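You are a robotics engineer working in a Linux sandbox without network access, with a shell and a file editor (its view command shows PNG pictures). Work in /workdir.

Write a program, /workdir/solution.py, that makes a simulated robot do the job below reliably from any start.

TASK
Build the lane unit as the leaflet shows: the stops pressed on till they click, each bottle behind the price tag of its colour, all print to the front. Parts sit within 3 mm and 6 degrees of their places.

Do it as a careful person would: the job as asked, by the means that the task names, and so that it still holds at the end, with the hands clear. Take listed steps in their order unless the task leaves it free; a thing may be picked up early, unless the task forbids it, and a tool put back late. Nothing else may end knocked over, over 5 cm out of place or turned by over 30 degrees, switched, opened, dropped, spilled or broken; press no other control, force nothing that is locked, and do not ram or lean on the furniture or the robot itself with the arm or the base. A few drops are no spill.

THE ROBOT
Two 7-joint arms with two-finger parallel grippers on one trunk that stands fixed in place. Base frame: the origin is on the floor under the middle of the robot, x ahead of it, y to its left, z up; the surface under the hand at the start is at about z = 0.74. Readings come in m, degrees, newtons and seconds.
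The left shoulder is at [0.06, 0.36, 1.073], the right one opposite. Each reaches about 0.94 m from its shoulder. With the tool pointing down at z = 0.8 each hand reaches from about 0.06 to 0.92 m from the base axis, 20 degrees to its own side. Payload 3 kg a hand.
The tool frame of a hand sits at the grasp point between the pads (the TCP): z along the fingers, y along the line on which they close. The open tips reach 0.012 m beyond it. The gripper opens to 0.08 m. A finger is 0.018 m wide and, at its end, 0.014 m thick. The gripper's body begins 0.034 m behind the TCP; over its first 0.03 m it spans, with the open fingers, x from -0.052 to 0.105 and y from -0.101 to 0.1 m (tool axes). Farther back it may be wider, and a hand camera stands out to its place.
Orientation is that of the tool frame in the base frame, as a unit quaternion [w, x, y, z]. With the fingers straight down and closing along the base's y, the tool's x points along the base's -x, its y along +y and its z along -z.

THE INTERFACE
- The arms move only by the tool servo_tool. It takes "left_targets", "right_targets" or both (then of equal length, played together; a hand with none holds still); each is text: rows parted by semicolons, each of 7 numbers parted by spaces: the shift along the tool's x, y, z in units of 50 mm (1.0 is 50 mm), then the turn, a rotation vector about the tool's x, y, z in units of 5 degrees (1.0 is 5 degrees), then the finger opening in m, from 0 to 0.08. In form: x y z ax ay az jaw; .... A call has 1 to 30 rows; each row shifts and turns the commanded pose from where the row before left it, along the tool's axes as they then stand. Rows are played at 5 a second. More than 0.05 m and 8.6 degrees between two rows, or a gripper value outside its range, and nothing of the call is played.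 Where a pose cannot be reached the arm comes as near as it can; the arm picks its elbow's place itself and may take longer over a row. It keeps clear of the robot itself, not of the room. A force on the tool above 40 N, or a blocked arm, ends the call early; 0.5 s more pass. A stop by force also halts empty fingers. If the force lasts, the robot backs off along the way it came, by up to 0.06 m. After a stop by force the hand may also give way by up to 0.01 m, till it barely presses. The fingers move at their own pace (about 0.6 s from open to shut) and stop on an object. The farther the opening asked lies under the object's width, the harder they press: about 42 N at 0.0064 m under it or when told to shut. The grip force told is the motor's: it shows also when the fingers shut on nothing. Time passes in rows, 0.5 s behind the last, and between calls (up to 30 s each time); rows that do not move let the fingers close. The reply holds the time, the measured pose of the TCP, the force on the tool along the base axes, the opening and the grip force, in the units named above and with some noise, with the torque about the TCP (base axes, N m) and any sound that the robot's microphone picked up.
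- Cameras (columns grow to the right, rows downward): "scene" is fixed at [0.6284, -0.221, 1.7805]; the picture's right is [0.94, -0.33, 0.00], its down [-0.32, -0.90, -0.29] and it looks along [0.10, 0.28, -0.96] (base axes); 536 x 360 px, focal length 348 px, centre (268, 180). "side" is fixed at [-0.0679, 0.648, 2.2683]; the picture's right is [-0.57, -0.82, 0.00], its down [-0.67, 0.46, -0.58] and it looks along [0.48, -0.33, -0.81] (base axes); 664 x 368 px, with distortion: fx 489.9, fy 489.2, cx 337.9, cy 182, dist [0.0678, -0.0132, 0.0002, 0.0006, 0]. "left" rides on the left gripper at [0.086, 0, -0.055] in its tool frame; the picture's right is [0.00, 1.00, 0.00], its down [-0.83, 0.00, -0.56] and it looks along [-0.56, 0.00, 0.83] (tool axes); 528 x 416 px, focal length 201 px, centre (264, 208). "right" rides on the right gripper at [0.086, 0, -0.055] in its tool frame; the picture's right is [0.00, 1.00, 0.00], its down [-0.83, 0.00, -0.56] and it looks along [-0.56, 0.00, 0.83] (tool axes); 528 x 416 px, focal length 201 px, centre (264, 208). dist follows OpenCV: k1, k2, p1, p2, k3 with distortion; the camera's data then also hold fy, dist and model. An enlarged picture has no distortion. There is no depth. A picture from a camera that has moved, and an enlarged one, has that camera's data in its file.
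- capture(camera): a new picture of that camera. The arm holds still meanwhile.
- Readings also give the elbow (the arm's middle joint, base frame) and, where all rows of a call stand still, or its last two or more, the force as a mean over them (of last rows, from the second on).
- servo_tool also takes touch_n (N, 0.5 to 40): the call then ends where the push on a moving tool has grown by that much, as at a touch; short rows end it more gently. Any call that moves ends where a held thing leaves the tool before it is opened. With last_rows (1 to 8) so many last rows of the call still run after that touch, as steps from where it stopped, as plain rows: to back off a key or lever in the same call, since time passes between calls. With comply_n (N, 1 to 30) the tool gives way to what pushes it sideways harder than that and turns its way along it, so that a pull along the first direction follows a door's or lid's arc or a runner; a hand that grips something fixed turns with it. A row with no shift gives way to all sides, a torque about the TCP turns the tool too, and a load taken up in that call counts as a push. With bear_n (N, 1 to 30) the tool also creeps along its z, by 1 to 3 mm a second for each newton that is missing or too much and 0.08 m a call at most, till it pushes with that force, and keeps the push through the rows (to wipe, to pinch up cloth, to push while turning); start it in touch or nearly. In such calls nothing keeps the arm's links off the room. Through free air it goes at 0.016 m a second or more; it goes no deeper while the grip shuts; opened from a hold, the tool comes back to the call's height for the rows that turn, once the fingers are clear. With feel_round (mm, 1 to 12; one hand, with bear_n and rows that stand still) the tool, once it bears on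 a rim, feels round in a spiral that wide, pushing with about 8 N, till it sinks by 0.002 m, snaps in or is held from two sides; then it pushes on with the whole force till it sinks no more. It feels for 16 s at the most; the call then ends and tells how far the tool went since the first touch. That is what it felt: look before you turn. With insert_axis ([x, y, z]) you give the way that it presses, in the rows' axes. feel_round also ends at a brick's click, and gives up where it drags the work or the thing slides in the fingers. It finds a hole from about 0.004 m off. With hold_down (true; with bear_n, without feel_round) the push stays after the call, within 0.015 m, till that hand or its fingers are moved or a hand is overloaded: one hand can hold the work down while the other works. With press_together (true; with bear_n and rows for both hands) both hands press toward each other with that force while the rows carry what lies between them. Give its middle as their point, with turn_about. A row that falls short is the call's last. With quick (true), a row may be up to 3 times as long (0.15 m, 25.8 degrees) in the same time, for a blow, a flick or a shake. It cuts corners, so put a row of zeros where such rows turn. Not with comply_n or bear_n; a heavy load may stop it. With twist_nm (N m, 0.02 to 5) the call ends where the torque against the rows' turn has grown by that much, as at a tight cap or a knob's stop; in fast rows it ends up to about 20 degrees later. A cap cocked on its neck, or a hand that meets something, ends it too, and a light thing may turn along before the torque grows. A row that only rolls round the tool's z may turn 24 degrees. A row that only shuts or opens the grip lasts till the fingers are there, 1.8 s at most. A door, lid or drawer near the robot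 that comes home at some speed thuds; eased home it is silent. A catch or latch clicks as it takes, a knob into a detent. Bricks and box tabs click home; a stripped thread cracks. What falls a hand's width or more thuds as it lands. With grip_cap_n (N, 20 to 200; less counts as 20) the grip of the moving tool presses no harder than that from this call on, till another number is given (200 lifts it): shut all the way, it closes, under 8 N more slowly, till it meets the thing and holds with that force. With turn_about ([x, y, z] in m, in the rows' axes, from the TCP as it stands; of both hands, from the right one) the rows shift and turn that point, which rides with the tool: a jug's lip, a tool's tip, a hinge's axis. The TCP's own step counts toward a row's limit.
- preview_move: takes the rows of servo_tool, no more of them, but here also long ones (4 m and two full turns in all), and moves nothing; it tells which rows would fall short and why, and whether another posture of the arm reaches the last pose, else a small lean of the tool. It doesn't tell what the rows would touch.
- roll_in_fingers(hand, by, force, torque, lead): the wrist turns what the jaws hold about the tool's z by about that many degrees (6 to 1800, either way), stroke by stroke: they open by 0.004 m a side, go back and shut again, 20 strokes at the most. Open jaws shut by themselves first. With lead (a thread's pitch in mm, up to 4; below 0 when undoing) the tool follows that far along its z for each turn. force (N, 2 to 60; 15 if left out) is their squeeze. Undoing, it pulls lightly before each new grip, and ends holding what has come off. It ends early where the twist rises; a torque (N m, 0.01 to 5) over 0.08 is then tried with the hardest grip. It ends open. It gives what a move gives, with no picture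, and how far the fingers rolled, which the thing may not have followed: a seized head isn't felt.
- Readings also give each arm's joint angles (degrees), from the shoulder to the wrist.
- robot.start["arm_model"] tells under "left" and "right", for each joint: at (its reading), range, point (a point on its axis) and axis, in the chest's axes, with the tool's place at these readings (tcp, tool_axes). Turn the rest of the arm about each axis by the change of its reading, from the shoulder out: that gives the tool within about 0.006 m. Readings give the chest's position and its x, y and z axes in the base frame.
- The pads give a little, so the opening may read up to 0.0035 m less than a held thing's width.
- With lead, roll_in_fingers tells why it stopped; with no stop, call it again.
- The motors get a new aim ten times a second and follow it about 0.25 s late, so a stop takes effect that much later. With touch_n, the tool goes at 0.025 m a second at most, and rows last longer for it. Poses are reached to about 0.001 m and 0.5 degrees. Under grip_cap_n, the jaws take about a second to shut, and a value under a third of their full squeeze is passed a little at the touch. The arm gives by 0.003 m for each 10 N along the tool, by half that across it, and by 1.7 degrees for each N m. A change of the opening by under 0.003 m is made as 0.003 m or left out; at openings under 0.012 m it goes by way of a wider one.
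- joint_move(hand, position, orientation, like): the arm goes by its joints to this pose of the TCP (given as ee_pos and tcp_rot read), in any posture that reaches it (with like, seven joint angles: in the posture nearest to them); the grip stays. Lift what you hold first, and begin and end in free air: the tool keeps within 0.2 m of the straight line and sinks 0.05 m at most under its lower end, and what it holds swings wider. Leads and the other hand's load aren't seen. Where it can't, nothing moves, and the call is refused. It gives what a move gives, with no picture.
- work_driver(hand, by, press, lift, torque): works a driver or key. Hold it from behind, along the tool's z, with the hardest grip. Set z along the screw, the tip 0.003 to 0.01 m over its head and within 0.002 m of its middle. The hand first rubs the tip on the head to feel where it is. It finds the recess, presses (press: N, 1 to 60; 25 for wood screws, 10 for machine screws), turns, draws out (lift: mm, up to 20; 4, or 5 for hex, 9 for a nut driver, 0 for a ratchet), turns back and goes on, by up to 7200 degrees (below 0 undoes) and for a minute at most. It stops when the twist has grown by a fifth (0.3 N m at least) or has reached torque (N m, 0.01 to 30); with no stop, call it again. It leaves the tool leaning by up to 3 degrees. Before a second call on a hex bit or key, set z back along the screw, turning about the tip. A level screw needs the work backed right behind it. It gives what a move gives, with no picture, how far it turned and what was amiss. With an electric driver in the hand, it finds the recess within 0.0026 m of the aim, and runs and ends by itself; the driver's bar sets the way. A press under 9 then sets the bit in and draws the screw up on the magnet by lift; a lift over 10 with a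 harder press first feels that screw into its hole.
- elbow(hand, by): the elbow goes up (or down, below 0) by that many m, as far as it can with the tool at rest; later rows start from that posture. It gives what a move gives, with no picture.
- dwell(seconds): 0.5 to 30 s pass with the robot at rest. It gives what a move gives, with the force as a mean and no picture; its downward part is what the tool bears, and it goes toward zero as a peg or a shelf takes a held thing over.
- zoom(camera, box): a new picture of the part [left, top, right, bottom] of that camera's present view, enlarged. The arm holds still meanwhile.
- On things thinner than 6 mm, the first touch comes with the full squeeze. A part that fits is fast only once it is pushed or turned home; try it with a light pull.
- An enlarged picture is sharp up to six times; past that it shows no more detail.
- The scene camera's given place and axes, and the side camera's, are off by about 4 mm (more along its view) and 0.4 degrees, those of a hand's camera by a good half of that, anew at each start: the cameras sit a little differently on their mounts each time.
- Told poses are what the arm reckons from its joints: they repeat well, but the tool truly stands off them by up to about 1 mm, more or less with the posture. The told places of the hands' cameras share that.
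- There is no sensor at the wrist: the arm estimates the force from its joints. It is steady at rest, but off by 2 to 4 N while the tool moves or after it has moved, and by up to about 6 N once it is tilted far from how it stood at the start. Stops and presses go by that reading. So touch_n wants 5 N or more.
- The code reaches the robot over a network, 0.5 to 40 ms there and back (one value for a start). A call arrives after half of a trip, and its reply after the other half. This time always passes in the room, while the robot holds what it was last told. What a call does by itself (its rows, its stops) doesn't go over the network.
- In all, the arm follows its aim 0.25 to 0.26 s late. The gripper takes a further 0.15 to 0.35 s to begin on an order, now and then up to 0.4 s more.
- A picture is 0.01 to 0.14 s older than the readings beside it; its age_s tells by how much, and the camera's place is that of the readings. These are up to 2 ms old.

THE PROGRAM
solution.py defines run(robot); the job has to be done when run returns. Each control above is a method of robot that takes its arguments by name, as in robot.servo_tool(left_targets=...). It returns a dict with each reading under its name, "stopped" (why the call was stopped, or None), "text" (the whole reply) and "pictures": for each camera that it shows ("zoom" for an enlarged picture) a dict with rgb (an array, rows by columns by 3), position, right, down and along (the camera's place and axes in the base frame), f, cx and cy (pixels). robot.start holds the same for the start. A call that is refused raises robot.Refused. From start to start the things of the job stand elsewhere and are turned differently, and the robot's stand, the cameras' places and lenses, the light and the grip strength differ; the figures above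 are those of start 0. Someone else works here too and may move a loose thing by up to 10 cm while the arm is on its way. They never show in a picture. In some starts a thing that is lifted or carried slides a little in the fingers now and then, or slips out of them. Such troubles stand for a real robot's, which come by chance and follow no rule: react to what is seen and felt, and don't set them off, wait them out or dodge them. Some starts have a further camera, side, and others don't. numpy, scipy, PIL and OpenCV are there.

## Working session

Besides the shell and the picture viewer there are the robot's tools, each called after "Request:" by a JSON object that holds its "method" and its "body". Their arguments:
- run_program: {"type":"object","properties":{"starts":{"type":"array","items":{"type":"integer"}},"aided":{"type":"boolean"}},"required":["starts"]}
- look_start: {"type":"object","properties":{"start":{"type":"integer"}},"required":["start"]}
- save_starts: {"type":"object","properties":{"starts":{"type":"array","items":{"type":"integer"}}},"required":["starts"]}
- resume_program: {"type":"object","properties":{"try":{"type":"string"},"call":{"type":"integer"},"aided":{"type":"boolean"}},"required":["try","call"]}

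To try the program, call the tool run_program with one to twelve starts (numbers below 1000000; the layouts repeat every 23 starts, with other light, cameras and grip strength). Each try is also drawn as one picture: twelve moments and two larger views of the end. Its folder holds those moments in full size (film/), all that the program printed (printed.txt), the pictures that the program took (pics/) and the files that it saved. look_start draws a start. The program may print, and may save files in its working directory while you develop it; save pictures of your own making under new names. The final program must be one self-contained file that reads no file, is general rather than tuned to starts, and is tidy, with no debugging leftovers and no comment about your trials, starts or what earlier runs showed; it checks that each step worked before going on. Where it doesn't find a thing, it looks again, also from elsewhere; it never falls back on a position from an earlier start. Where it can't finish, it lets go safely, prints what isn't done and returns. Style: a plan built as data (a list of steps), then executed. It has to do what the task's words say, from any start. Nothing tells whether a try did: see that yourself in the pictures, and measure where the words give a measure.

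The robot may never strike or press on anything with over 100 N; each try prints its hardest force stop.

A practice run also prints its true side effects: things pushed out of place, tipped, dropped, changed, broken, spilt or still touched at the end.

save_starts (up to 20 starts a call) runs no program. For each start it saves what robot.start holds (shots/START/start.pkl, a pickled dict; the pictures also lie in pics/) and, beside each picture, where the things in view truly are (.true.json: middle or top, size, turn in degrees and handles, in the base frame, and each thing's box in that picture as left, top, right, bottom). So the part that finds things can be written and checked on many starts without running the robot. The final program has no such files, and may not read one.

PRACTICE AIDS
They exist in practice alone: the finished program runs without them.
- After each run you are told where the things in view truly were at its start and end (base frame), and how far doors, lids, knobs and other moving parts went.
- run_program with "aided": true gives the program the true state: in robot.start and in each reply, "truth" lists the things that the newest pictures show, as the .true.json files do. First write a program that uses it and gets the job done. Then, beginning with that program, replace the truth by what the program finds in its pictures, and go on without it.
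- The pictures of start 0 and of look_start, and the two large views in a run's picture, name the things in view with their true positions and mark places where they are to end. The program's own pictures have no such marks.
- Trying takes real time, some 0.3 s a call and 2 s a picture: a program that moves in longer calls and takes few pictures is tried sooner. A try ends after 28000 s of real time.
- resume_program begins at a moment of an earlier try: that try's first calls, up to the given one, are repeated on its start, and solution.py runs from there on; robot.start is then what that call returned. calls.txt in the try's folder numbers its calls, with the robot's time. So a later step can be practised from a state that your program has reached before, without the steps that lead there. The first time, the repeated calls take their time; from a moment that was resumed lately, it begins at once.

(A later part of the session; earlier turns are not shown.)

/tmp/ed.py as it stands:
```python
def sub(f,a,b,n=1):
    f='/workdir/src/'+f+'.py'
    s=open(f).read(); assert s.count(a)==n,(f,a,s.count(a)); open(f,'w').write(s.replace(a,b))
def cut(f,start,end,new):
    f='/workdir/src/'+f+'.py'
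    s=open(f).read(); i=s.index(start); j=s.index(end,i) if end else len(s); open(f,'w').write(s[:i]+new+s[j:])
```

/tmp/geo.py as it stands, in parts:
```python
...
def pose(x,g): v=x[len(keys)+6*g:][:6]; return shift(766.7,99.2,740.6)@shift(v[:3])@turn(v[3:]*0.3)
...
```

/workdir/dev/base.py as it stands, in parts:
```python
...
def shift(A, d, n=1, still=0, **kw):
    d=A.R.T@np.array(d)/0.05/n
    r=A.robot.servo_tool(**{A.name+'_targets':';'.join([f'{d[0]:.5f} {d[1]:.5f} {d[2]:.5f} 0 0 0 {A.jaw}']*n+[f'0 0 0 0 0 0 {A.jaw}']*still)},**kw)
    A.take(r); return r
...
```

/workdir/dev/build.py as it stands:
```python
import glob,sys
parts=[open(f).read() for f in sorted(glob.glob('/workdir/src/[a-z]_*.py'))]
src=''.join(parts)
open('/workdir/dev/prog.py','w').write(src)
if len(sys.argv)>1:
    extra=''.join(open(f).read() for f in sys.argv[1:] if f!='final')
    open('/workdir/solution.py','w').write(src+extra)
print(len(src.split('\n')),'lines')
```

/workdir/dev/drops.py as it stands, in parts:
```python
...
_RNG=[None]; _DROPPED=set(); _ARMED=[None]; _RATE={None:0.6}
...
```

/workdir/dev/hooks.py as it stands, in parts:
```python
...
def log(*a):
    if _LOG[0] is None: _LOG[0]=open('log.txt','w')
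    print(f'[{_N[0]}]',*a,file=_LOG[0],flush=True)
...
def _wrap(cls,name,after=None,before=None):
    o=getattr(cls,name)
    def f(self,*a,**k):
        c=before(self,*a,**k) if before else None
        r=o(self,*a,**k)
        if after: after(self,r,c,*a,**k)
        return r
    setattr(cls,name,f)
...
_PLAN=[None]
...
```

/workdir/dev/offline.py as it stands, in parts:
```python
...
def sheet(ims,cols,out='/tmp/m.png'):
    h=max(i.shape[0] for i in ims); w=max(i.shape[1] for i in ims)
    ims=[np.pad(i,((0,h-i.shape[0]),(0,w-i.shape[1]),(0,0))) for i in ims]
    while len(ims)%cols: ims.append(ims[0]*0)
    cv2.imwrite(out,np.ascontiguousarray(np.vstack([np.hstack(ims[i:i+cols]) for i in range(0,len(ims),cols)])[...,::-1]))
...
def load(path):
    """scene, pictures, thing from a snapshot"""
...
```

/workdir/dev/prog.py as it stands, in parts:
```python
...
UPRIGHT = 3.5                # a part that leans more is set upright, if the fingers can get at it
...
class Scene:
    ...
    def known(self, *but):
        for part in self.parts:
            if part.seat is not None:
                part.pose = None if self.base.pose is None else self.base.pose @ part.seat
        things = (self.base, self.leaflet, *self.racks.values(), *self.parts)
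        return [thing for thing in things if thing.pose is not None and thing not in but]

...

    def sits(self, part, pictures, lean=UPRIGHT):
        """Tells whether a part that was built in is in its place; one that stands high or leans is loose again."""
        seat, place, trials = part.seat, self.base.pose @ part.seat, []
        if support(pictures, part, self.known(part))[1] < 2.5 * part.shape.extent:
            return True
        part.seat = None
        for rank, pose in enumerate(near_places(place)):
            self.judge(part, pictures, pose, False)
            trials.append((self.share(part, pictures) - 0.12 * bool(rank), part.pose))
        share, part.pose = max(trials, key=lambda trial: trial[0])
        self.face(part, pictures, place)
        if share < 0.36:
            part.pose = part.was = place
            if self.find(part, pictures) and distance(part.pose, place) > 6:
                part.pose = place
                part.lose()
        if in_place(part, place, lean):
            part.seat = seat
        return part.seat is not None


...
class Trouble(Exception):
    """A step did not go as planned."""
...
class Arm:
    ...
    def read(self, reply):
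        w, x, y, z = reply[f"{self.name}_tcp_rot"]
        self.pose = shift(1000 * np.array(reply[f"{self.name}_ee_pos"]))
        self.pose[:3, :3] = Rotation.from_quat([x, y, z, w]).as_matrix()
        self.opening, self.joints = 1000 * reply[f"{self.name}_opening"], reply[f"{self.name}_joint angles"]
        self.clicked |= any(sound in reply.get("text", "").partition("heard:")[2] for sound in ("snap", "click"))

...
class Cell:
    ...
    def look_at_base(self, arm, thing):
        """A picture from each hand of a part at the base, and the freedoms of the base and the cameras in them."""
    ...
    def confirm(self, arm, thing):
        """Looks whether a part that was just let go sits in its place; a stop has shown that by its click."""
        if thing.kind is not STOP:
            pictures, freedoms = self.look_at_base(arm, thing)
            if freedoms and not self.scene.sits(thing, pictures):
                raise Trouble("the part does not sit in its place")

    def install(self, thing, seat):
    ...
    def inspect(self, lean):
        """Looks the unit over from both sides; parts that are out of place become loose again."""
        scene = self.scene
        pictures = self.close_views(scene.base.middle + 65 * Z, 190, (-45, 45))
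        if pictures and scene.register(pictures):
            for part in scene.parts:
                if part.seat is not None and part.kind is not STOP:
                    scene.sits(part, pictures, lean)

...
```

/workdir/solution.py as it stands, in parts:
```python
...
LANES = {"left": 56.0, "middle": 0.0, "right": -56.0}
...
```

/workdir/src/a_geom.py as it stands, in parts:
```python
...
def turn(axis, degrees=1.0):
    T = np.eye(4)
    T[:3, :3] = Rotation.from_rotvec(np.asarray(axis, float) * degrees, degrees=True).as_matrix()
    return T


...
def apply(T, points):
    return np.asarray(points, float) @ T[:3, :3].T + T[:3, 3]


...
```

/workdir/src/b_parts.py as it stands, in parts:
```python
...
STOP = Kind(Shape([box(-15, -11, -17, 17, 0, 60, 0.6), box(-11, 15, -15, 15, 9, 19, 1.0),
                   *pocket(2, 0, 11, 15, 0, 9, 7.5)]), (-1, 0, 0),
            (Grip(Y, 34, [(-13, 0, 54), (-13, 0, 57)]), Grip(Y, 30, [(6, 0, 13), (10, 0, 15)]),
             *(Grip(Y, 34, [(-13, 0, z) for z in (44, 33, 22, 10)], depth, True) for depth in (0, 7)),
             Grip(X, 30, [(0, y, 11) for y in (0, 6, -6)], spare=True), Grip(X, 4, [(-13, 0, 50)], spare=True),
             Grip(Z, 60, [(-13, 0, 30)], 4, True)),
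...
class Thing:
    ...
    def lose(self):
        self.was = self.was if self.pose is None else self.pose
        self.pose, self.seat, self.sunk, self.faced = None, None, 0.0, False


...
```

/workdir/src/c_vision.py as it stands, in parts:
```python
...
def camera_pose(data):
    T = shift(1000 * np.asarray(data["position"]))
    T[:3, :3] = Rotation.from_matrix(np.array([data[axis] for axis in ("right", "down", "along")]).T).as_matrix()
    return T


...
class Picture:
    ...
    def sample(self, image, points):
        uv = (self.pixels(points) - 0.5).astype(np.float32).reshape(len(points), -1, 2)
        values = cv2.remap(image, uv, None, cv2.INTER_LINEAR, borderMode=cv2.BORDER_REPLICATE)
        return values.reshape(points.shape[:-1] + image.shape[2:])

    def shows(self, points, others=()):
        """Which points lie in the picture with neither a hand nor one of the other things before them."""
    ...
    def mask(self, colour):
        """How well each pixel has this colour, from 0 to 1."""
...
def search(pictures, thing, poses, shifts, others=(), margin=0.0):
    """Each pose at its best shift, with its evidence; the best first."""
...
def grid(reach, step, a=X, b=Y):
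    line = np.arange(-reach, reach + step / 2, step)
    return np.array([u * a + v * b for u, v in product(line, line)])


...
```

View /workdir/runs/035_start5/o213_find.jpg

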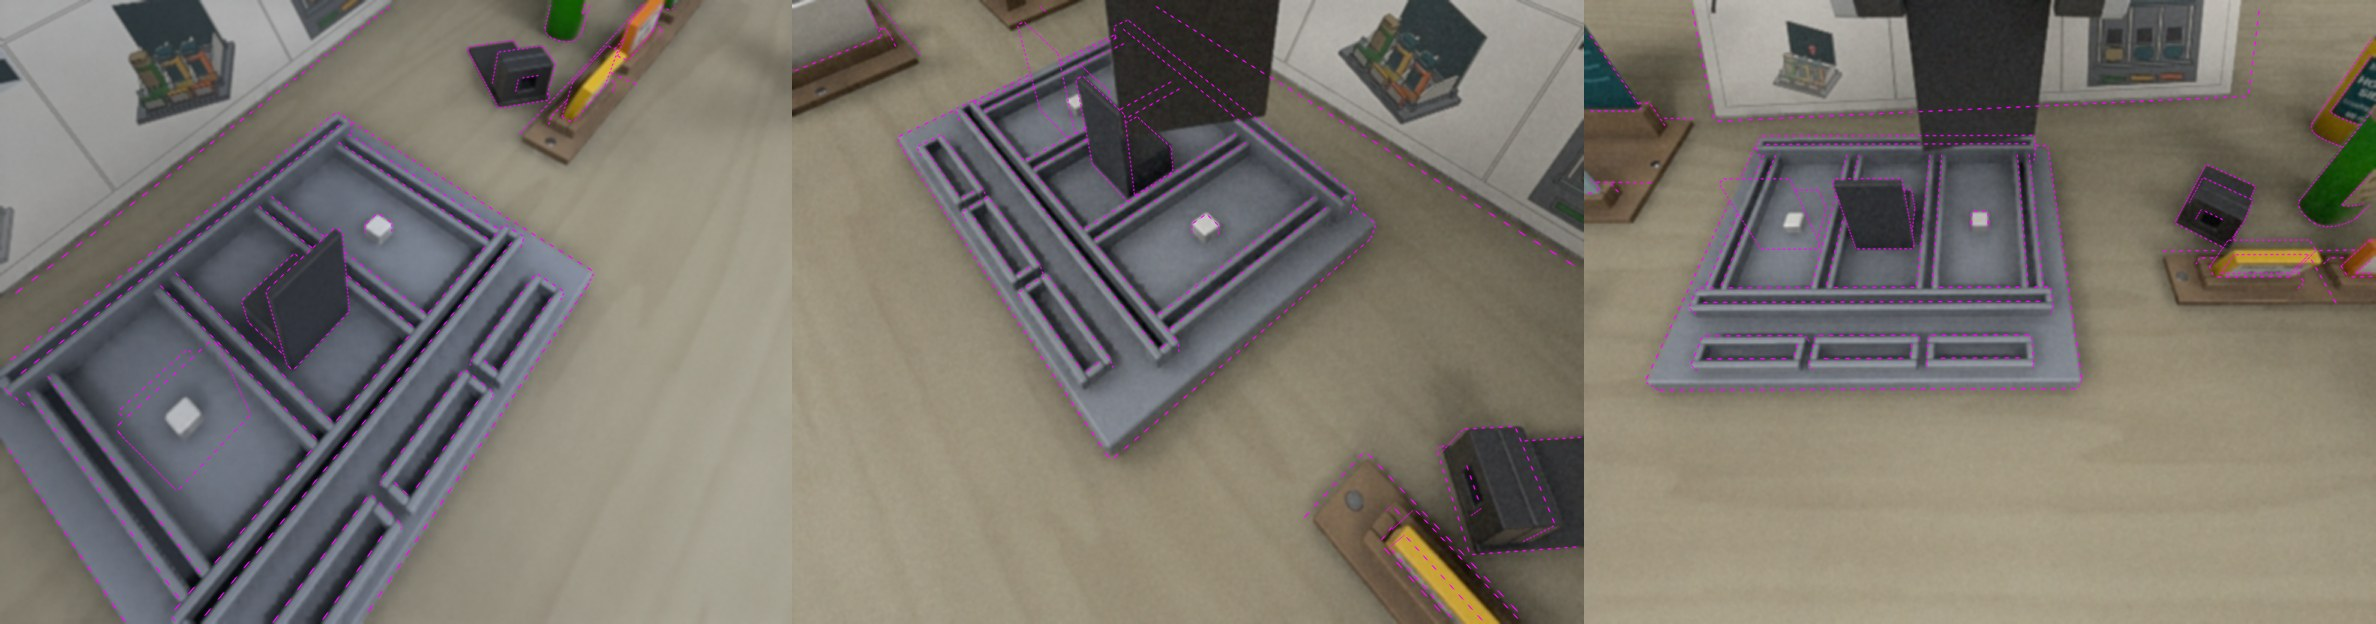

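```bash
cd /workdir; export OMP_NUM_THREADS=1; python3 - <<'E'
exec(open('/tmp/ed.py').read())
sub('d_scene','''    def sits(self, part, pictures, lean=UPRIGHT):
        """Tells whether a part that was built in is in its place; one that stands high or leans is loose again."""
''','''    def hides_post(self, stop, pictures):
        """A stop is lost if its white post shows in every picture that has a clear view there."""
        top, others = apply(self.base.pose @ stop.seat, [(2, 0, STOP.rim)]), self.known(stop, self.base)
        views = [picture for picture in pictures if picture.shows(top + grid(3, 3), others).all()]
        if views and all(picture.sample(picture.mask("white"), top) > 0.5 for picture in views):
            stop.lose()
        return stop.seat is not None

    def sits(self, part, pictures, lean=UPRIGHT):
        """Tells whether a part that was built in is in its place; one that stands high or leans is loose again."""
        if part.kind is STOP:
            return self.hides_post(part, pictures)
''')
sub('g_cell','''        """Looks whether a part that was just let go sits in its place; a stop has shown that by its click."""
        if thing.kind is not STOP:
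            pictures, freedoms = self.look_at_base(arm, thing)
            if freedoms and not self.scene.sits(thing, pictures):
                raise Trouble("the part does not sit in its place")
''','''        """Looks whether a part that was just let go sits in its place."""
        pictures, freedoms = self.look_at_base(arm, thing)
        if freedoms and not self.scene.sits(thing, pictures):
            raise Trouble("the part does not sit in its place")
''')
sub('g_cell','if part.seat is not None and part.kind is not STOP:\n                    scene.sits','if part.seat is not None:\n                    scene.sits')
E
python3 dev/build.py; cat dev/drops.py; ls shots | head -30; ls shots/0 shots/0/pics; ls runs/035_start5/pics 2>/dev/null | wc -l
```

```text
2165 lines

# ---- practice only: let parts go at random moments of the carry
_RNG=[None]; _DROPPED=set(); _ARMED=[None]; _RATE={None:0.6}
def _tk(s,r,c,thing,move,seat):
    if _RNG[0] is None: _RNG[0]=np.random.default_rng(int(abs(thing.pose[0,3])*1000))
    _ARMED[0]=None
    if thing not in _DROPPED and _RNG[0].random()<_RATE.get(thing.kind,_RATE[None]):
        _DROPPED.add(thing); _ARMED[0]=_RNG[0].choice([0,_RNG[0].random(),_RNG[0].random(),_RNG[0].random(),1])
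_wrap(Cell,'take',_tk)
_fo=Arm.follow
def _follow(s,path,step=40.0):
    if s.load and _ARMED[0] is not None:
        rows=s.rows([s.pose,*path],step)[:26]; k=int(_ARMED[0]*len(rows)); _ARMED[0]=None
        rows=np.vstack([np.zeros((2,6)),rows,np.zeros((3,6))]); key=s.name+'_targets'
        a=s.targets(rows[:k+1])[key]; s.jaw=s.width+6; b=s.targets(rows[k+1:k+4])[key]
        t=s.load; s.load=None; s.call(s.robot.servo_tool,**{key:a+';'+b}); t.pose=s.pose@s.grip
        log('DROPPED',_nm(t),_p(t.pose)); t.lose(); raise Trouble('dropped on purpose')
    return _fo(s,path,step)
Arm.follow=_follow
_SKIP=Counter(); _un=undone
def undone(cell,plan): return [s for s in _un(cell,plan) if _SKIP[id(s.seat)]<5 or any(a.load and a.load.kind is s.kind for a in cell.arms) and _SKIP[id(s.seat)]<7]
_in2=Cell.install
def _install2(cell,thing,seat):
    try: return _in2(cell,thing,seat)
    except Trouble:
        _SKIP[id(seat)]+=1
        if _SKIP[id(seat)]==5:
            log('TROUBLE GIVEN UP',_nm(thing),_p(thing.pose)); thing.was=None
            with suppress(Trouble): cell.back_off()
        raise
Cell.install=_install2
0
1
10
11
12
13
14
15
16
17
18
19
2
20
21
22
3
4
5
6
7
8
9
shots/0:
pics
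start.pkl

shots/0/pics:
000_left.json
000_left.png
000_left.true.json
000_right.json
000_right.png
000_right.true.json
000_scene.json
000_scene.png
000_scene.true.json
000_side.json
000_side.png
000_side.true.json
0
```

```bash
cd /workdir; python3 - <<'E'
import json,glob,re,cv2,numpy as np,sys,pickle
sys.path.insert(0,'dev')
from offline import *
# leaflet pose per layout from earlier logs
L={}
for f in sorted(glob.glob('runs/02[6-8]_*/log.txt'))+sorted(glob.glob('runs/0*/log.txt')):
    n=int(re.search(r'start(\d+)',f).group(1))%23
    m=re.search(r'leaflet \(([^)]*)\)\(([^)]*)\)',open(f).read())
    if m and n not in L: L[n]=shift(*map(float,m.group(1).split()))@turn(list(map(float,m.group(2).split())))
print(sorted(L))
ims=[]
for n in range(23):
    st=pickle.load(open(f'shots/{n}/start.pkl','rb')); d=st['pictures']['scene']; p=Picture(d,camera_pose(d)); p.rgb=d['rgb'].astype(np.float32)
    u,v=np.meshgrid(np.linspace(220,-220,330),np.linspace(1,0,232))
    P=apply(L[n],np.dstack([268*v,u,4+155*v]))
    im=p.sample(p.rgb,P); im=np.clip(im*235/np.percentile(im,90),0,255).astype(np.uint8).copy()
    cv2.putText(im,str(n),(3,20),0,0.7,(255,0,0),2); ims.append(im)
sheet(ims,6)
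E
```

```text
[0, 1, 2, 3, 4, 5, 6, 7, 8, 9, 10, 11, 12, 13, 14, 15, 16, 17, 18, 19, 20, 21, 22]
```

View /tmp/m.png

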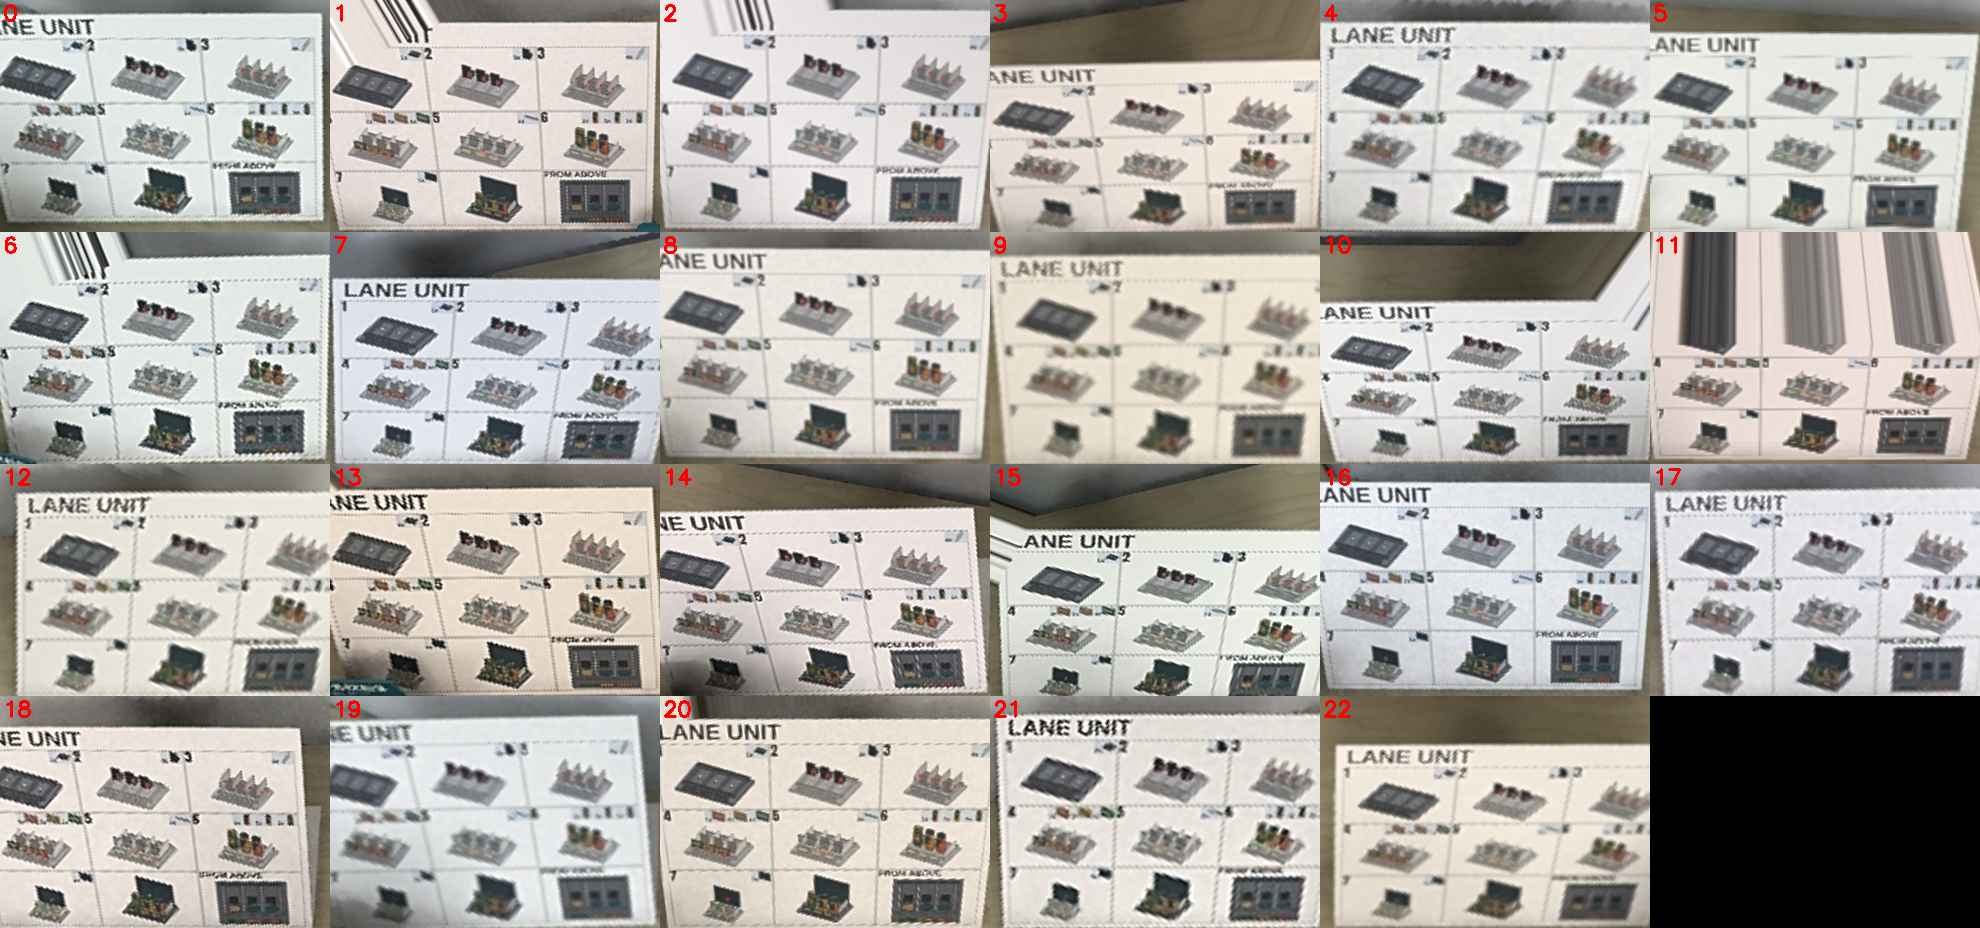

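```bash
cd /workdir; cat > dev/drops_stop.py <<'E'

_RATE={None:0.0}
def _tk2(s,thing,move,seat):
    if _RNG[0] is None: _RNG[0]=np.random.default_rng(int(abs(thing.pose[0,3])*1000))
    if thing not in _DROPPED:
        _DROPPED.add(thing); _ARMED[0]=_RNG[0].choice([1,1,0.9,0.75])
_wrap(Cell,'build_in',None,_tk2)
_mp2=make_plan
def make_plan():
    _PLAN[0]=_mp2()[:3]; return _PLAN[0]
def _hp(s,stop,pics):
    out=[]
    for y in LANES.values():
        top=apply(s.base.pose,[(10.6,y,22.5)]); out.append([round(float(p.sample(p.mask('white'),top)[0]),1) for p in pics if p.shows(top,[t for t in s.known(s.base) if t.kind is not STOP]).all()])
    log('posts',out)
_wrap(Scene,'hides_post',None,_hp)
E
python3 dev/build.py dev/hooks.py dev/drops.py dev/drops_stop.py; python3 -c "import ast;ast.parse(open('solution.py').read())"
```

```text
2165 lines
```

Request:
{"method": "run_program", "body": {"starts": [1,3,6,10,14,19]}}

```text
start 1: the program ran to its end; ended at 569 s after 316 calls; force stops 0; side effects: none; picture: runs/036_start1/film.png
truly, at the start (base frame, m): lane divider middle [0.665, 0.338, 0.77], turned -90.0 degrees; lane divider middle [0.665, 0.293, 0.77], turned -90.0 degrees; lane divider middle [0.665, 0.247, 0.77], turned -90.0 degrees; lane divider middle [0.665, 0.202, 0.77], turned -90.0 degrees; front fence middle [0.802, 0.28, 0.764], turned -90.0 degrees; back board middle [0.868, 0.28, 0.821], turned -90.0 degrees; price tag middle [0.745, -0.36, 0.763], turned -90.0 degrees; small shampoo bottle middle [0.801, -0.177, 0.791], turned -70.0 degrees; price tag middle [0.745, -0.21, 0.763], turned -90.0 degrees; small conditioner bottle middle [0.836, -0.321, 0.791], turned -87.0 degrees; price tag middle [0.745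, -0.285, 0.763], turned -90.0 degrees; small conditioner bottle middle [0.855, -0.252, 0.791], turned -101.0 degrees; lane stop middle [0.638, -0.158, 0.755], turned -119.0 degrees; lane stop middle [0.628, -0.285, 0.77], turned -66.0 degrees; lane stop middle [0.592, -0.345, 0.77], turned -46.0 degrees; lane unit base middle [0.765, 0.0, 0.755], turned -90.0 degrees
truly, at the end (base frame, m): lane divider middle [0.665, 0.338, 0.77], turned -90.0 degrees; lane divider middle [0.665, 0.293, 0.77], turned -90.0 degrees; lane divider middle [0.665, 0.247, 0.77], turned -90.0 degrees; lane divider middle [0.665, 0.202, 0.77], turned -90.0 degrees; front fence middle [0.802, 0.28, 0.764], turned -90.0 degrees; back board middle [0.868, 0.28, 0.821], turned -90.0 degrees; price tag middle [0.745, -0.36, 0.763], turned -90.0 degrees; small shampoo bottle middle [0.801, -0.177, 0.791], turned -70.0 degrees; price tag middle [0.745, -0.21, 0.763], turned -90.0 degrees; small conditioner bottle middle [0.836, -0.321, 0.791], turned -87.0 degrees; price tag middle [0.745, -0.285, 0.763], turned -90.0 degrees; small conditioner bottle middle [0.855, -0.252, 0.791], turned -101.0 degrees; lane stop middle [0.774, -0.056, 0.784], turned -90.0 degrees; lane stop middle [0.774, 0.0, 0.784], turned -90.0 degrees; lane stop middle [0.774, 0.056, 0.784], turned -90.0 degrees
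right stop: dropped on purpose
left stop: dropped on purpose
right stop: dropped on purpose
The lane unit is built.

start 3: the program ran to its end; ended at 542 s after 267 calls; force stops 0; side effects: none; picture: runs/036_start3/film.png
truly, at the start (base frame, m): lane divider middle [0.665, 0.437, 0.77], turned -90.0 degrees; lane divider middle [0.665, 0.392, 0.77], turned -90.0 degrees; lane divider middle [0.665, 0.347, 0.77], turned -90.0 degrees; lane divider middle [0.665, 0.302, 0.77], turned -90.0 degrees; front fence middle [0.802, 0.38, 0.764], turned -90.0 degrees; back board middle [0.868, 0.38, 0.821], turned -90.0 degrees; price tag middle [0.745, -0.26, 0.763], turned -90.0 degrees; small shampoo bottle middle [0.871, -0.19, 0.791], turned -72.0 degrees; price tag middle [0.745, -0.11, 0.763], turned -90.0 degrees; small conditioner bottle middle [0.843, -0.301, 0.791], turned -110.0 degrees; price tag middle [0.745, -0.185, 0.763], turned -90.0 degrees; small conditioner bottle middle [0.824, -0.082, 0.791], turned 0.0 degrees; lane stop middle [0.644, -0.012, 0.77], turned -81.0 degrees; lane stop middle [0.577, -0.103, 0.77], turned -99.0 degrees; lane stop middle [0.621, -0.296, 0.77], turned -86.0 degrees; lane unit base middle [0.765, 0.1, 0.755], turned -90.0 degrees
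truly, at the end (base frame, m): lane divider middle [0.665, 0.437, 0.77], turned -90.0 degrees; lane divider middle [0.665, 0.392, 0.77], turned -90.0 degrees; lane divider middle [0.665, 0.347, 0.77], turned -90.0 degrees; lane divider middle [0.665, 0.302, 0.77], turned -90.0 degrees; front fence middle [0.802, 0.38, 0.764], turned -90.0 degrees; back board middle [0.868, 0.38, 0.821], turned -90.0 degrees; price tag middle [0.745, -0.26, 0.763], turned -90.0 degrees; small shampoo bottle middle [0.871, -0.19, 0.791], turned -72.0 degrees; price tag middle [0.745, -0.11, 0.763], turned -90.0 degrees; small conditioner bottle middle [0.843, -0.301, 0.791], turned -110.0 degrees; price tag middle [0.745, -0.185, 0.763], turned -90.0 degrees; small conditioner bottle middle [0.824, -0.082, 0.791], turned 0.0 degrees; lane stop middle [0.774, 0.1, 0.784], turned -90.0 degrees; lane stop middle [0.774, 0.044, 0.784], turned -90.0 degrees; lane stop middle [0.774, 0.156, 0.784], turned -90.0 degrees
left stop: dropped on purpose
right stop: dropped on purpose
right stop: the fingers do not get hold of the part
left stop: dropped on purpose
The lane unit is built.

start 6: the program ran to its end; ended at 733 s after 368 calls; force stops 0; side effects: none; picture: runs/036_start6/film.png
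truly, at the start (base frame, m): lane divider middle [0.665, 0.287, 0.77], turned -90.0 degrees; lane divider middle [0.665, 0.242, 0.77], turned -90.0 degrees; lane divider middle [0.665, 0.197, 0.77], turned -90.0 degrees; lane divider middle [0.665, 0.152, 0.77], turned -90.0 degrees; front fence middle [0.802, 0.23, 0.764], turned -90.0 degrees; back board middle [0.868, 0.23, 0.821], turned -90.0 degrees; price tag middle [0.745, -0.41, 0.763], turned -90.0 degrees; small shampoo bottle middle [0.955, -0.316, 0.791], turned -59.0 degrees; price tag middle [0.745, -0.26, 0.763], turned -90.0 degrees; small conditioner bottle middle [0.791, -0.467, 0.791], turned -123.0 degrees; price tag middle [0.745, -0.335, 0.763], turned -90.0 degrees; small conditioner bottle middle [0.947, -0.23, 0.791], turned -79.0 degrees; lane stop middle [0.631, -0.188, 0.755], turned 160.0 degrees; lane stop middle [0.609, -0.29, 0.77], turned -64.0 degrees; lane stop middle [0.655, -0.398, 0.77], turned -60.0 degrees
truly, at the end (base frame, m): lane divider middle [0.665, 0.287, 0.77], turned -90.0 degrees; lane divider middle [0.665, 0.242, 0.77], turned -90.0 degrees; lane divider middle [0.665, 0.197, 0.77], turned -90.0 degrees; lane divider middle [0.665, 0.152, 0.77], turned -90.0 degrees; front fence middle [0.802, 0.23, 0.764], turned -90.0 degrees; back board middle [0.868, 0.23, 0.821], turned -90.0 degrees; price tag middle [0.745, -0.41, 0.763], turned -90.0 degrees; small shampoo bottle middle [0.955, -0.316, 0.791], turned -59.0 degrees; price tag middle [0.745, -0.26, 0.763], turned -90.0 degrees; small conditioner bottle middle [0.791, -0.467, 0.791], turned -123.0 degrees; price tag middle [0.745, -0.335, 0.763], turned -90.0 degrees; small conditioner bottle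 middle [0.947, -0.23, 0.791], turned -79.0 degrees; lane stop middle [0.774, -0.106, 0.784], turned -90.0 degrees; lane stop middle [0.774, -0.05, 0.784], turned -90.0 degrees; lane stop middle [0.774, 0.006, 0.784], turned -90.0 degrees
right stop: dropped on purpose
left stop: dropped on purpose
right stop: dropped on purpose
The lane unit is built.

start 10: the program ran to its end; ended at 589 s after 299 calls; force stops 0; side effects: none; picture: runs/036_start10/film.png
truly, at the start (base frame, m): lane divider middle [0.665, 0.388, 0.77], turned -90.0 degrees; lane divider middle [0.665, 0.343, 0.77], turned -90.0 degrees; lane divider middle [0.665, 0.297, 0.77], turned -90.0 degrees; lane divider middle [0.665, 0.252, 0.77], turned -90.0 degrees; front fence middle [0.802, 0.33, 0.764], turned -90.0 degrees; back board middle [0.868, 0.33, 0.821], turned -90.0 degrees; price tag middle [0.745, -0.31, 0.763], turned -90.0 degrees; small shampoo bottle middle [0.818, -0.265, 0.791], turned -45.0 degrees; price tag middle [0.745, -0.16, 0.763], turned -90.0 degrees; small conditioner bottle middle [0.905, -0.341, 0.791], turned 142.0 degrees; price tag middle [0.745, -0.235, 0.763], turned -90.0 degrees; small conditioner bottle middle [0.817, -0.117, 0.791], turned 11.0 degrees; lane stop middle [0.605, -0.038, 0.77], turned -42.0 degrees; lane stop middle [0.659, -0.116, 0.77], turned -115.0 degrees; lane stop middle [0.599, -0.193, 0.77], turned -51.0 degrees; lane unit base middle [0.765, 0.05, 0.755], turned -90.0 degrees
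truly, at the end (base frame, m): lane divider middle [0.665, 0.388, 0.77], turned -90.0 degrees; lane divider middle [0.665, 0.343, 0.77], turned -90.0 degrees; lane divider middle [0.665, 0.297, 0.77], turned -90.0 degrees; lane divider middle [0.665, 0.252, 0.77], turned -90.0 degrees; front fence middle [0.802, 0.33, 0.764], turned -90.0 degrees; back board middle [0.868, 0.33, 0.821], turned -90.0 degrees; price tag middle [0.745, -0.31, 0.763], turned -90.0 degrees; small shampoo bottle middle [0.818, -0.265, 0.791], turned -45.0 degrees; price tag middle [0.745, -0.16, 0.763], turned -90.0 degrees; small conditioner bottle middle [0.905, -0.341, 0.791], turned 142.0 degrees; price tag middle [0.745, -0.235, 0.763], turned -90.0 degrees; small conditioner bottle middle [0.817, -0.117, 0.791], turned 11.0 degrees; lane stop middle [0.773, 0.05, 0.784], turned -89.0 degrees; lane stop middle [0.773, 0.106, 0.784], turned -89.0 degrees; lane stop middle [0.774, -0.006, 0.784], turned -91.0 degrees
right stop: dropped on purpose
left stop: dropped on purpose
left stop: the part slipped out of the fingers
right stop: dropped on purpose
The lane unit is built.

start 14: the program ran to its end; ended at 501 s after 274 calls; force stops 0; side effects: none; picture: runs/036_start14/film.png
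truly, at the start (base frame, m): lane divider middle [0.665, 0.387, 0.77], turned -90.0 degrees; lane divider middle [0.665, 0.342, 0.77], turned -90.0 degrees; lane divider middle [0.665, 0.297, 0.77], turned -90.0 degrees; lane divider middle [0.665, 0.252, 0.77], turned -90.0 degrees; front fence middle [0.802, 0.33, 0.764], turned -90.0 degrees; back board middle [0.868, 0.33, 0.821], turned -90.0 degrees; price tag middle [0.745, -0.31, 0.763], turned -90.0 degrees; small shampoo bottle middle [0.941, -0.152, 0.791], turned 48.0 degrees; price tag middle [0.745, -0.16, 0.763], turned -90.0 degrees; small conditioner bottle middle [0.844, -0.234, 0.791], turned -118.0 degrees; price tag middle [0.745, -0.235, 0.763], turned -90.0 degrees; small conditioner bottle middle [0.793, -0.211, 0.791], turned -87.0 degrees; lane stop middle [0.592, -0.116, 0.77], turned -52.0 degrees; lane stop middle [0.69, -0.128, 0.77], turned -88.0 degrees; lane stop middle [0.599, -0.237, 0.77], turned -91.0 degrees; lane unit base middle [0.765, 0.05, 0.755], turned -90.0 degrees
truly, at the end (base frame, m): lane divider middle [0.665, 0.387, 0.77], turned -90.0 degrees; lane divider middle [0.665, 0.342, 0.77], turned -90.0 degrees; lane divider middle [0.665, 0.297, 0.77], turned -90.0 degrees; lane divider middle [0.665, 0.252, 0.77], turned -90.0 degrees; front fence middle [0.802, 0.33, 0.764], turned -90.0 degrees; back board middle [0.868, 0.33, 0.821], turned -90.0 degrees; price tag middle [0.745, -0.31, 0.763], turned -90.0 degrees; small shampoo bottle middle [0.941, -0.152, 0.791], turned 48.0 degrees; price tag middle [0.745, -0.16, 0.763], turned -90.0 degrees; small conditioner bottle middle [0.844, -0.234, 0.791], turned -118.0 degrees; price tag middle [0.745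, -0.235, 0.763], turned -90.0 degrees; small conditioner bottle middle [0.793, -0.211, 0.791], turned -87.0 degrees; lane stop middle [0.774, 0.05, 0.784], turned -90.0 degrees; lane stop middle [0.774, 0.106, 0.784], turned -90.0 degrees; lane stop middle [0.774, -0.006, 0.784], turned -91.0 degrees
right stop: dropped on purpose
left stop: dropped on purpose
right stop: dropped on purpose
The lane unit is built.

start 19: the program ran to its end; ended at 730 s after 354 calls; force stops 0; side effects: none; picture: runs/036_start19/film.png
truly, at the start (base frame, m): lane divider middle [0.665, 0.437, 0.77], turned -90.0 degrees; lane divider middle [0.665, 0.392, 0.77], turned -90.0 degrees; lane divider middle [0.665, 0.347, 0.77], turned -90.0 degrees; lane divider middle [0.665, 0.302, 0.77], turned -90.0 degrees; front fence middle [0.802, 0.38, 0.764], turned -90.0 degrees; back board middle [0.868, 0.38, 0.821], turned -90.0 degrees; price tag middle [0.745, -0.26, 0.763], turned -90.0 degrees; small shampoo bottle middle [0.951, -0.171, 0.791], turned -96.0 degrees; price tag middle [0.745, -0.11, 0.763], turned -90.0 degrees; small conditioner bottle middle [0.828, -0.304, 0.791], turned -148.0 degrees; price tag middle [0.745, -0.185, 0.763], turned -90.0 degrees; small conditioner bottle middle [0.886, -0.137, 0.791], turned -66.0 degrees; lane stop middle [0.601, -0.009, 0.77], turned -74.0 degrees; lane stop middle [0.663, -0.157, 0.77], turned -104.0 degrees; lane stop middle [0.618, -0.28, 0.755], turned -35.0 degrees; lane unit base middle [0.765, 0.1, 0.755], turned -90.0 degrees
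truly, at the end (base frame, m): lane divider middle [0.665, 0.437, 0.77], turned -90.0 degrees; lane divider middle [0.665, 0.392, 0.77], turned -90.0 degrees; lane divider middle [0.665, 0.347, 0.77], turned -90.0 degrees; lane divider middle [0.665, 0.302, 0.77], turned -90.0 degrees; front fence middle [0.802, 0.38, 0.764], turned -90.0 degrees; back board middle [0.868, 0.38, 0.821], turned -90.0 degrees; price tag middle [0.745, -0.26, 0.763], turned -90.0 degrees; small shampoo bottle middle [0.951, -0.171, 0.791], turned -96.0 degrees; price tag middle [0.745, -0.11, 0.763], turned -90.0 degrees; small conditioner bottle middle [0.828, -0.304, 0.791], turned -148.0 degrees; price tag middle [0.745, -0.185, 0.763], turned -90.0 degrees; small conditioner bottle middle [0.886, -0.137, 0.791], turned -66.0 degrees; lane stop middle [0.774, 0.1, 0.784], turned -89.0 degrees; lane stop middle [0.774, 0.044, 0.784], turned -90.0 degrees; lane stop middle [0.774, 0.156, 0.784], turned -90.0 degrees
left stop: dropped on purpose
right stop: dropped on purpose
left stop: dropped on purpose
The lane unit is built.
```

```bash
cd /workdir; for d in runs/036_*; do echo $d; grep -h "posts" $d/log.txt | awk '!s[$1]++' | cut -c1-90; grep -h "sits.*False\|Traceback" $d/log.txt | cut -c1-150; done; awk 'length>120{print FILENAME": "FNR}' src/*.py; python3 -m pyflakes dev/prog.py 2>&1 | head; cat dev/build.py
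```

```text
runs/036_start1
[96] posts [[1.0, 1.0], [0.0, 0.0], [1.0, 1.0]]
[170] posts [[0.0, 0.0], [0.0, 0.0], [1.0]]
[178] posts [[0.0, 0.0], [0.0, 0.0], [1.0, 1.0]]
[304] posts [[0.0], [0.0, 0.0], [0.0, 0.0]]
[314] posts [[0.0, 0.0], [0.0, 0.0], [0.0, 0.0]]
runs/036_start10
[86] posts [[1.0, 1.0], [0.0, 0.0], [1.0, 1.0]]
[232] posts [[1.0], [0.0, 0.0], [0.0, 0.0]]
[242] posts [[1.0, 1.0], [0.0, 0.0], [0.0, 0.0]]
[289] posts [[0.0, 0.0], [0.0, 0.0], [0.0]]
[297] posts [[0.0, 0.0], [0.0, 0.0], [0.0, 0.0]]
runs/036_start14
[108] posts [[1.0, 1.0], [0.0, 0.0], [1.0, 1.0]]
[199] posts [[0.0, 0.0], [0.0, 0.0], [1.0]]
[207] posts [[0.0, 0.0], [0.0, 0.0], [1.0, 1.0]]
[262] posts [[0.0], [0.0, 0.0], [0.0, 0.0]]
[272] posts [[0.0, 0.0], [0.0, 0.0], [0.0, 0.0]]
runs/036_start19
[72] posts [[1.0, 1.0], [0.0, 0.0], [1.0]]
[256] posts [[1.0], [0.0, 0.0], [0.0, 0.0]]
[262] posts [[1.0, 1.0], [0.0, 0.0], [0.0, 0.0]]
[344] posts [[0.0, 0.0], [0.0, 0.0], [0.0]]
[352] posts [[0.0, 0.0], [0.0, 0.0], [0.0, 0.0]]
runs/036_start3
[74] posts [[1.0, 1.0], [0.0, 0.0], [1.0, 1.0]]
[193] posts [[0.0, 0.0], [0.0, 0.0], [1.0]]
[201] posts [[0.0, 0.0], [0.0, 0.0], [1.0, 1.0]]
[257] posts [[0.0], [0.0, 0.0], [0.0, 0.0]]
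[263] posts [[0.0, 0.0], [0.0, 0.0], [0.0, 0.0]]
runs/036_start6
[135] posts [[1.0, 1.0], [0.0, 0.0], [1.0, 1.0]]
[231] posts [[0.0, 0.0], [0.0, 0.0], [1.0, 1.0]]
[241] posts [[0.0, 0.0], [0.0, 0.0], [1.0, 1.0]]
[356] posts [[0.0], [0.0, 0.0], [0.0, 0.0]]
[366] posts [[0.0, 0.0], [0.0, 0.0], [0.0, 0.0]]
python3.13: No module named pyflakes
import glob,sys
parts=[open(f).read() for f in sorted(glob.glob('/workdir/src/[a-z]_*.py'))]
src=''.join(parts)
open('/workdir/dev/prog.py','w').write(src)
if len(sys.argv)>1:
    extra=''.join(open(f).read() for f in sys.argv[1:] if f!='final')
    open('/workdir/solution.py','w').write(src+extra)
print(len(src.split('\n')),'lines')
```

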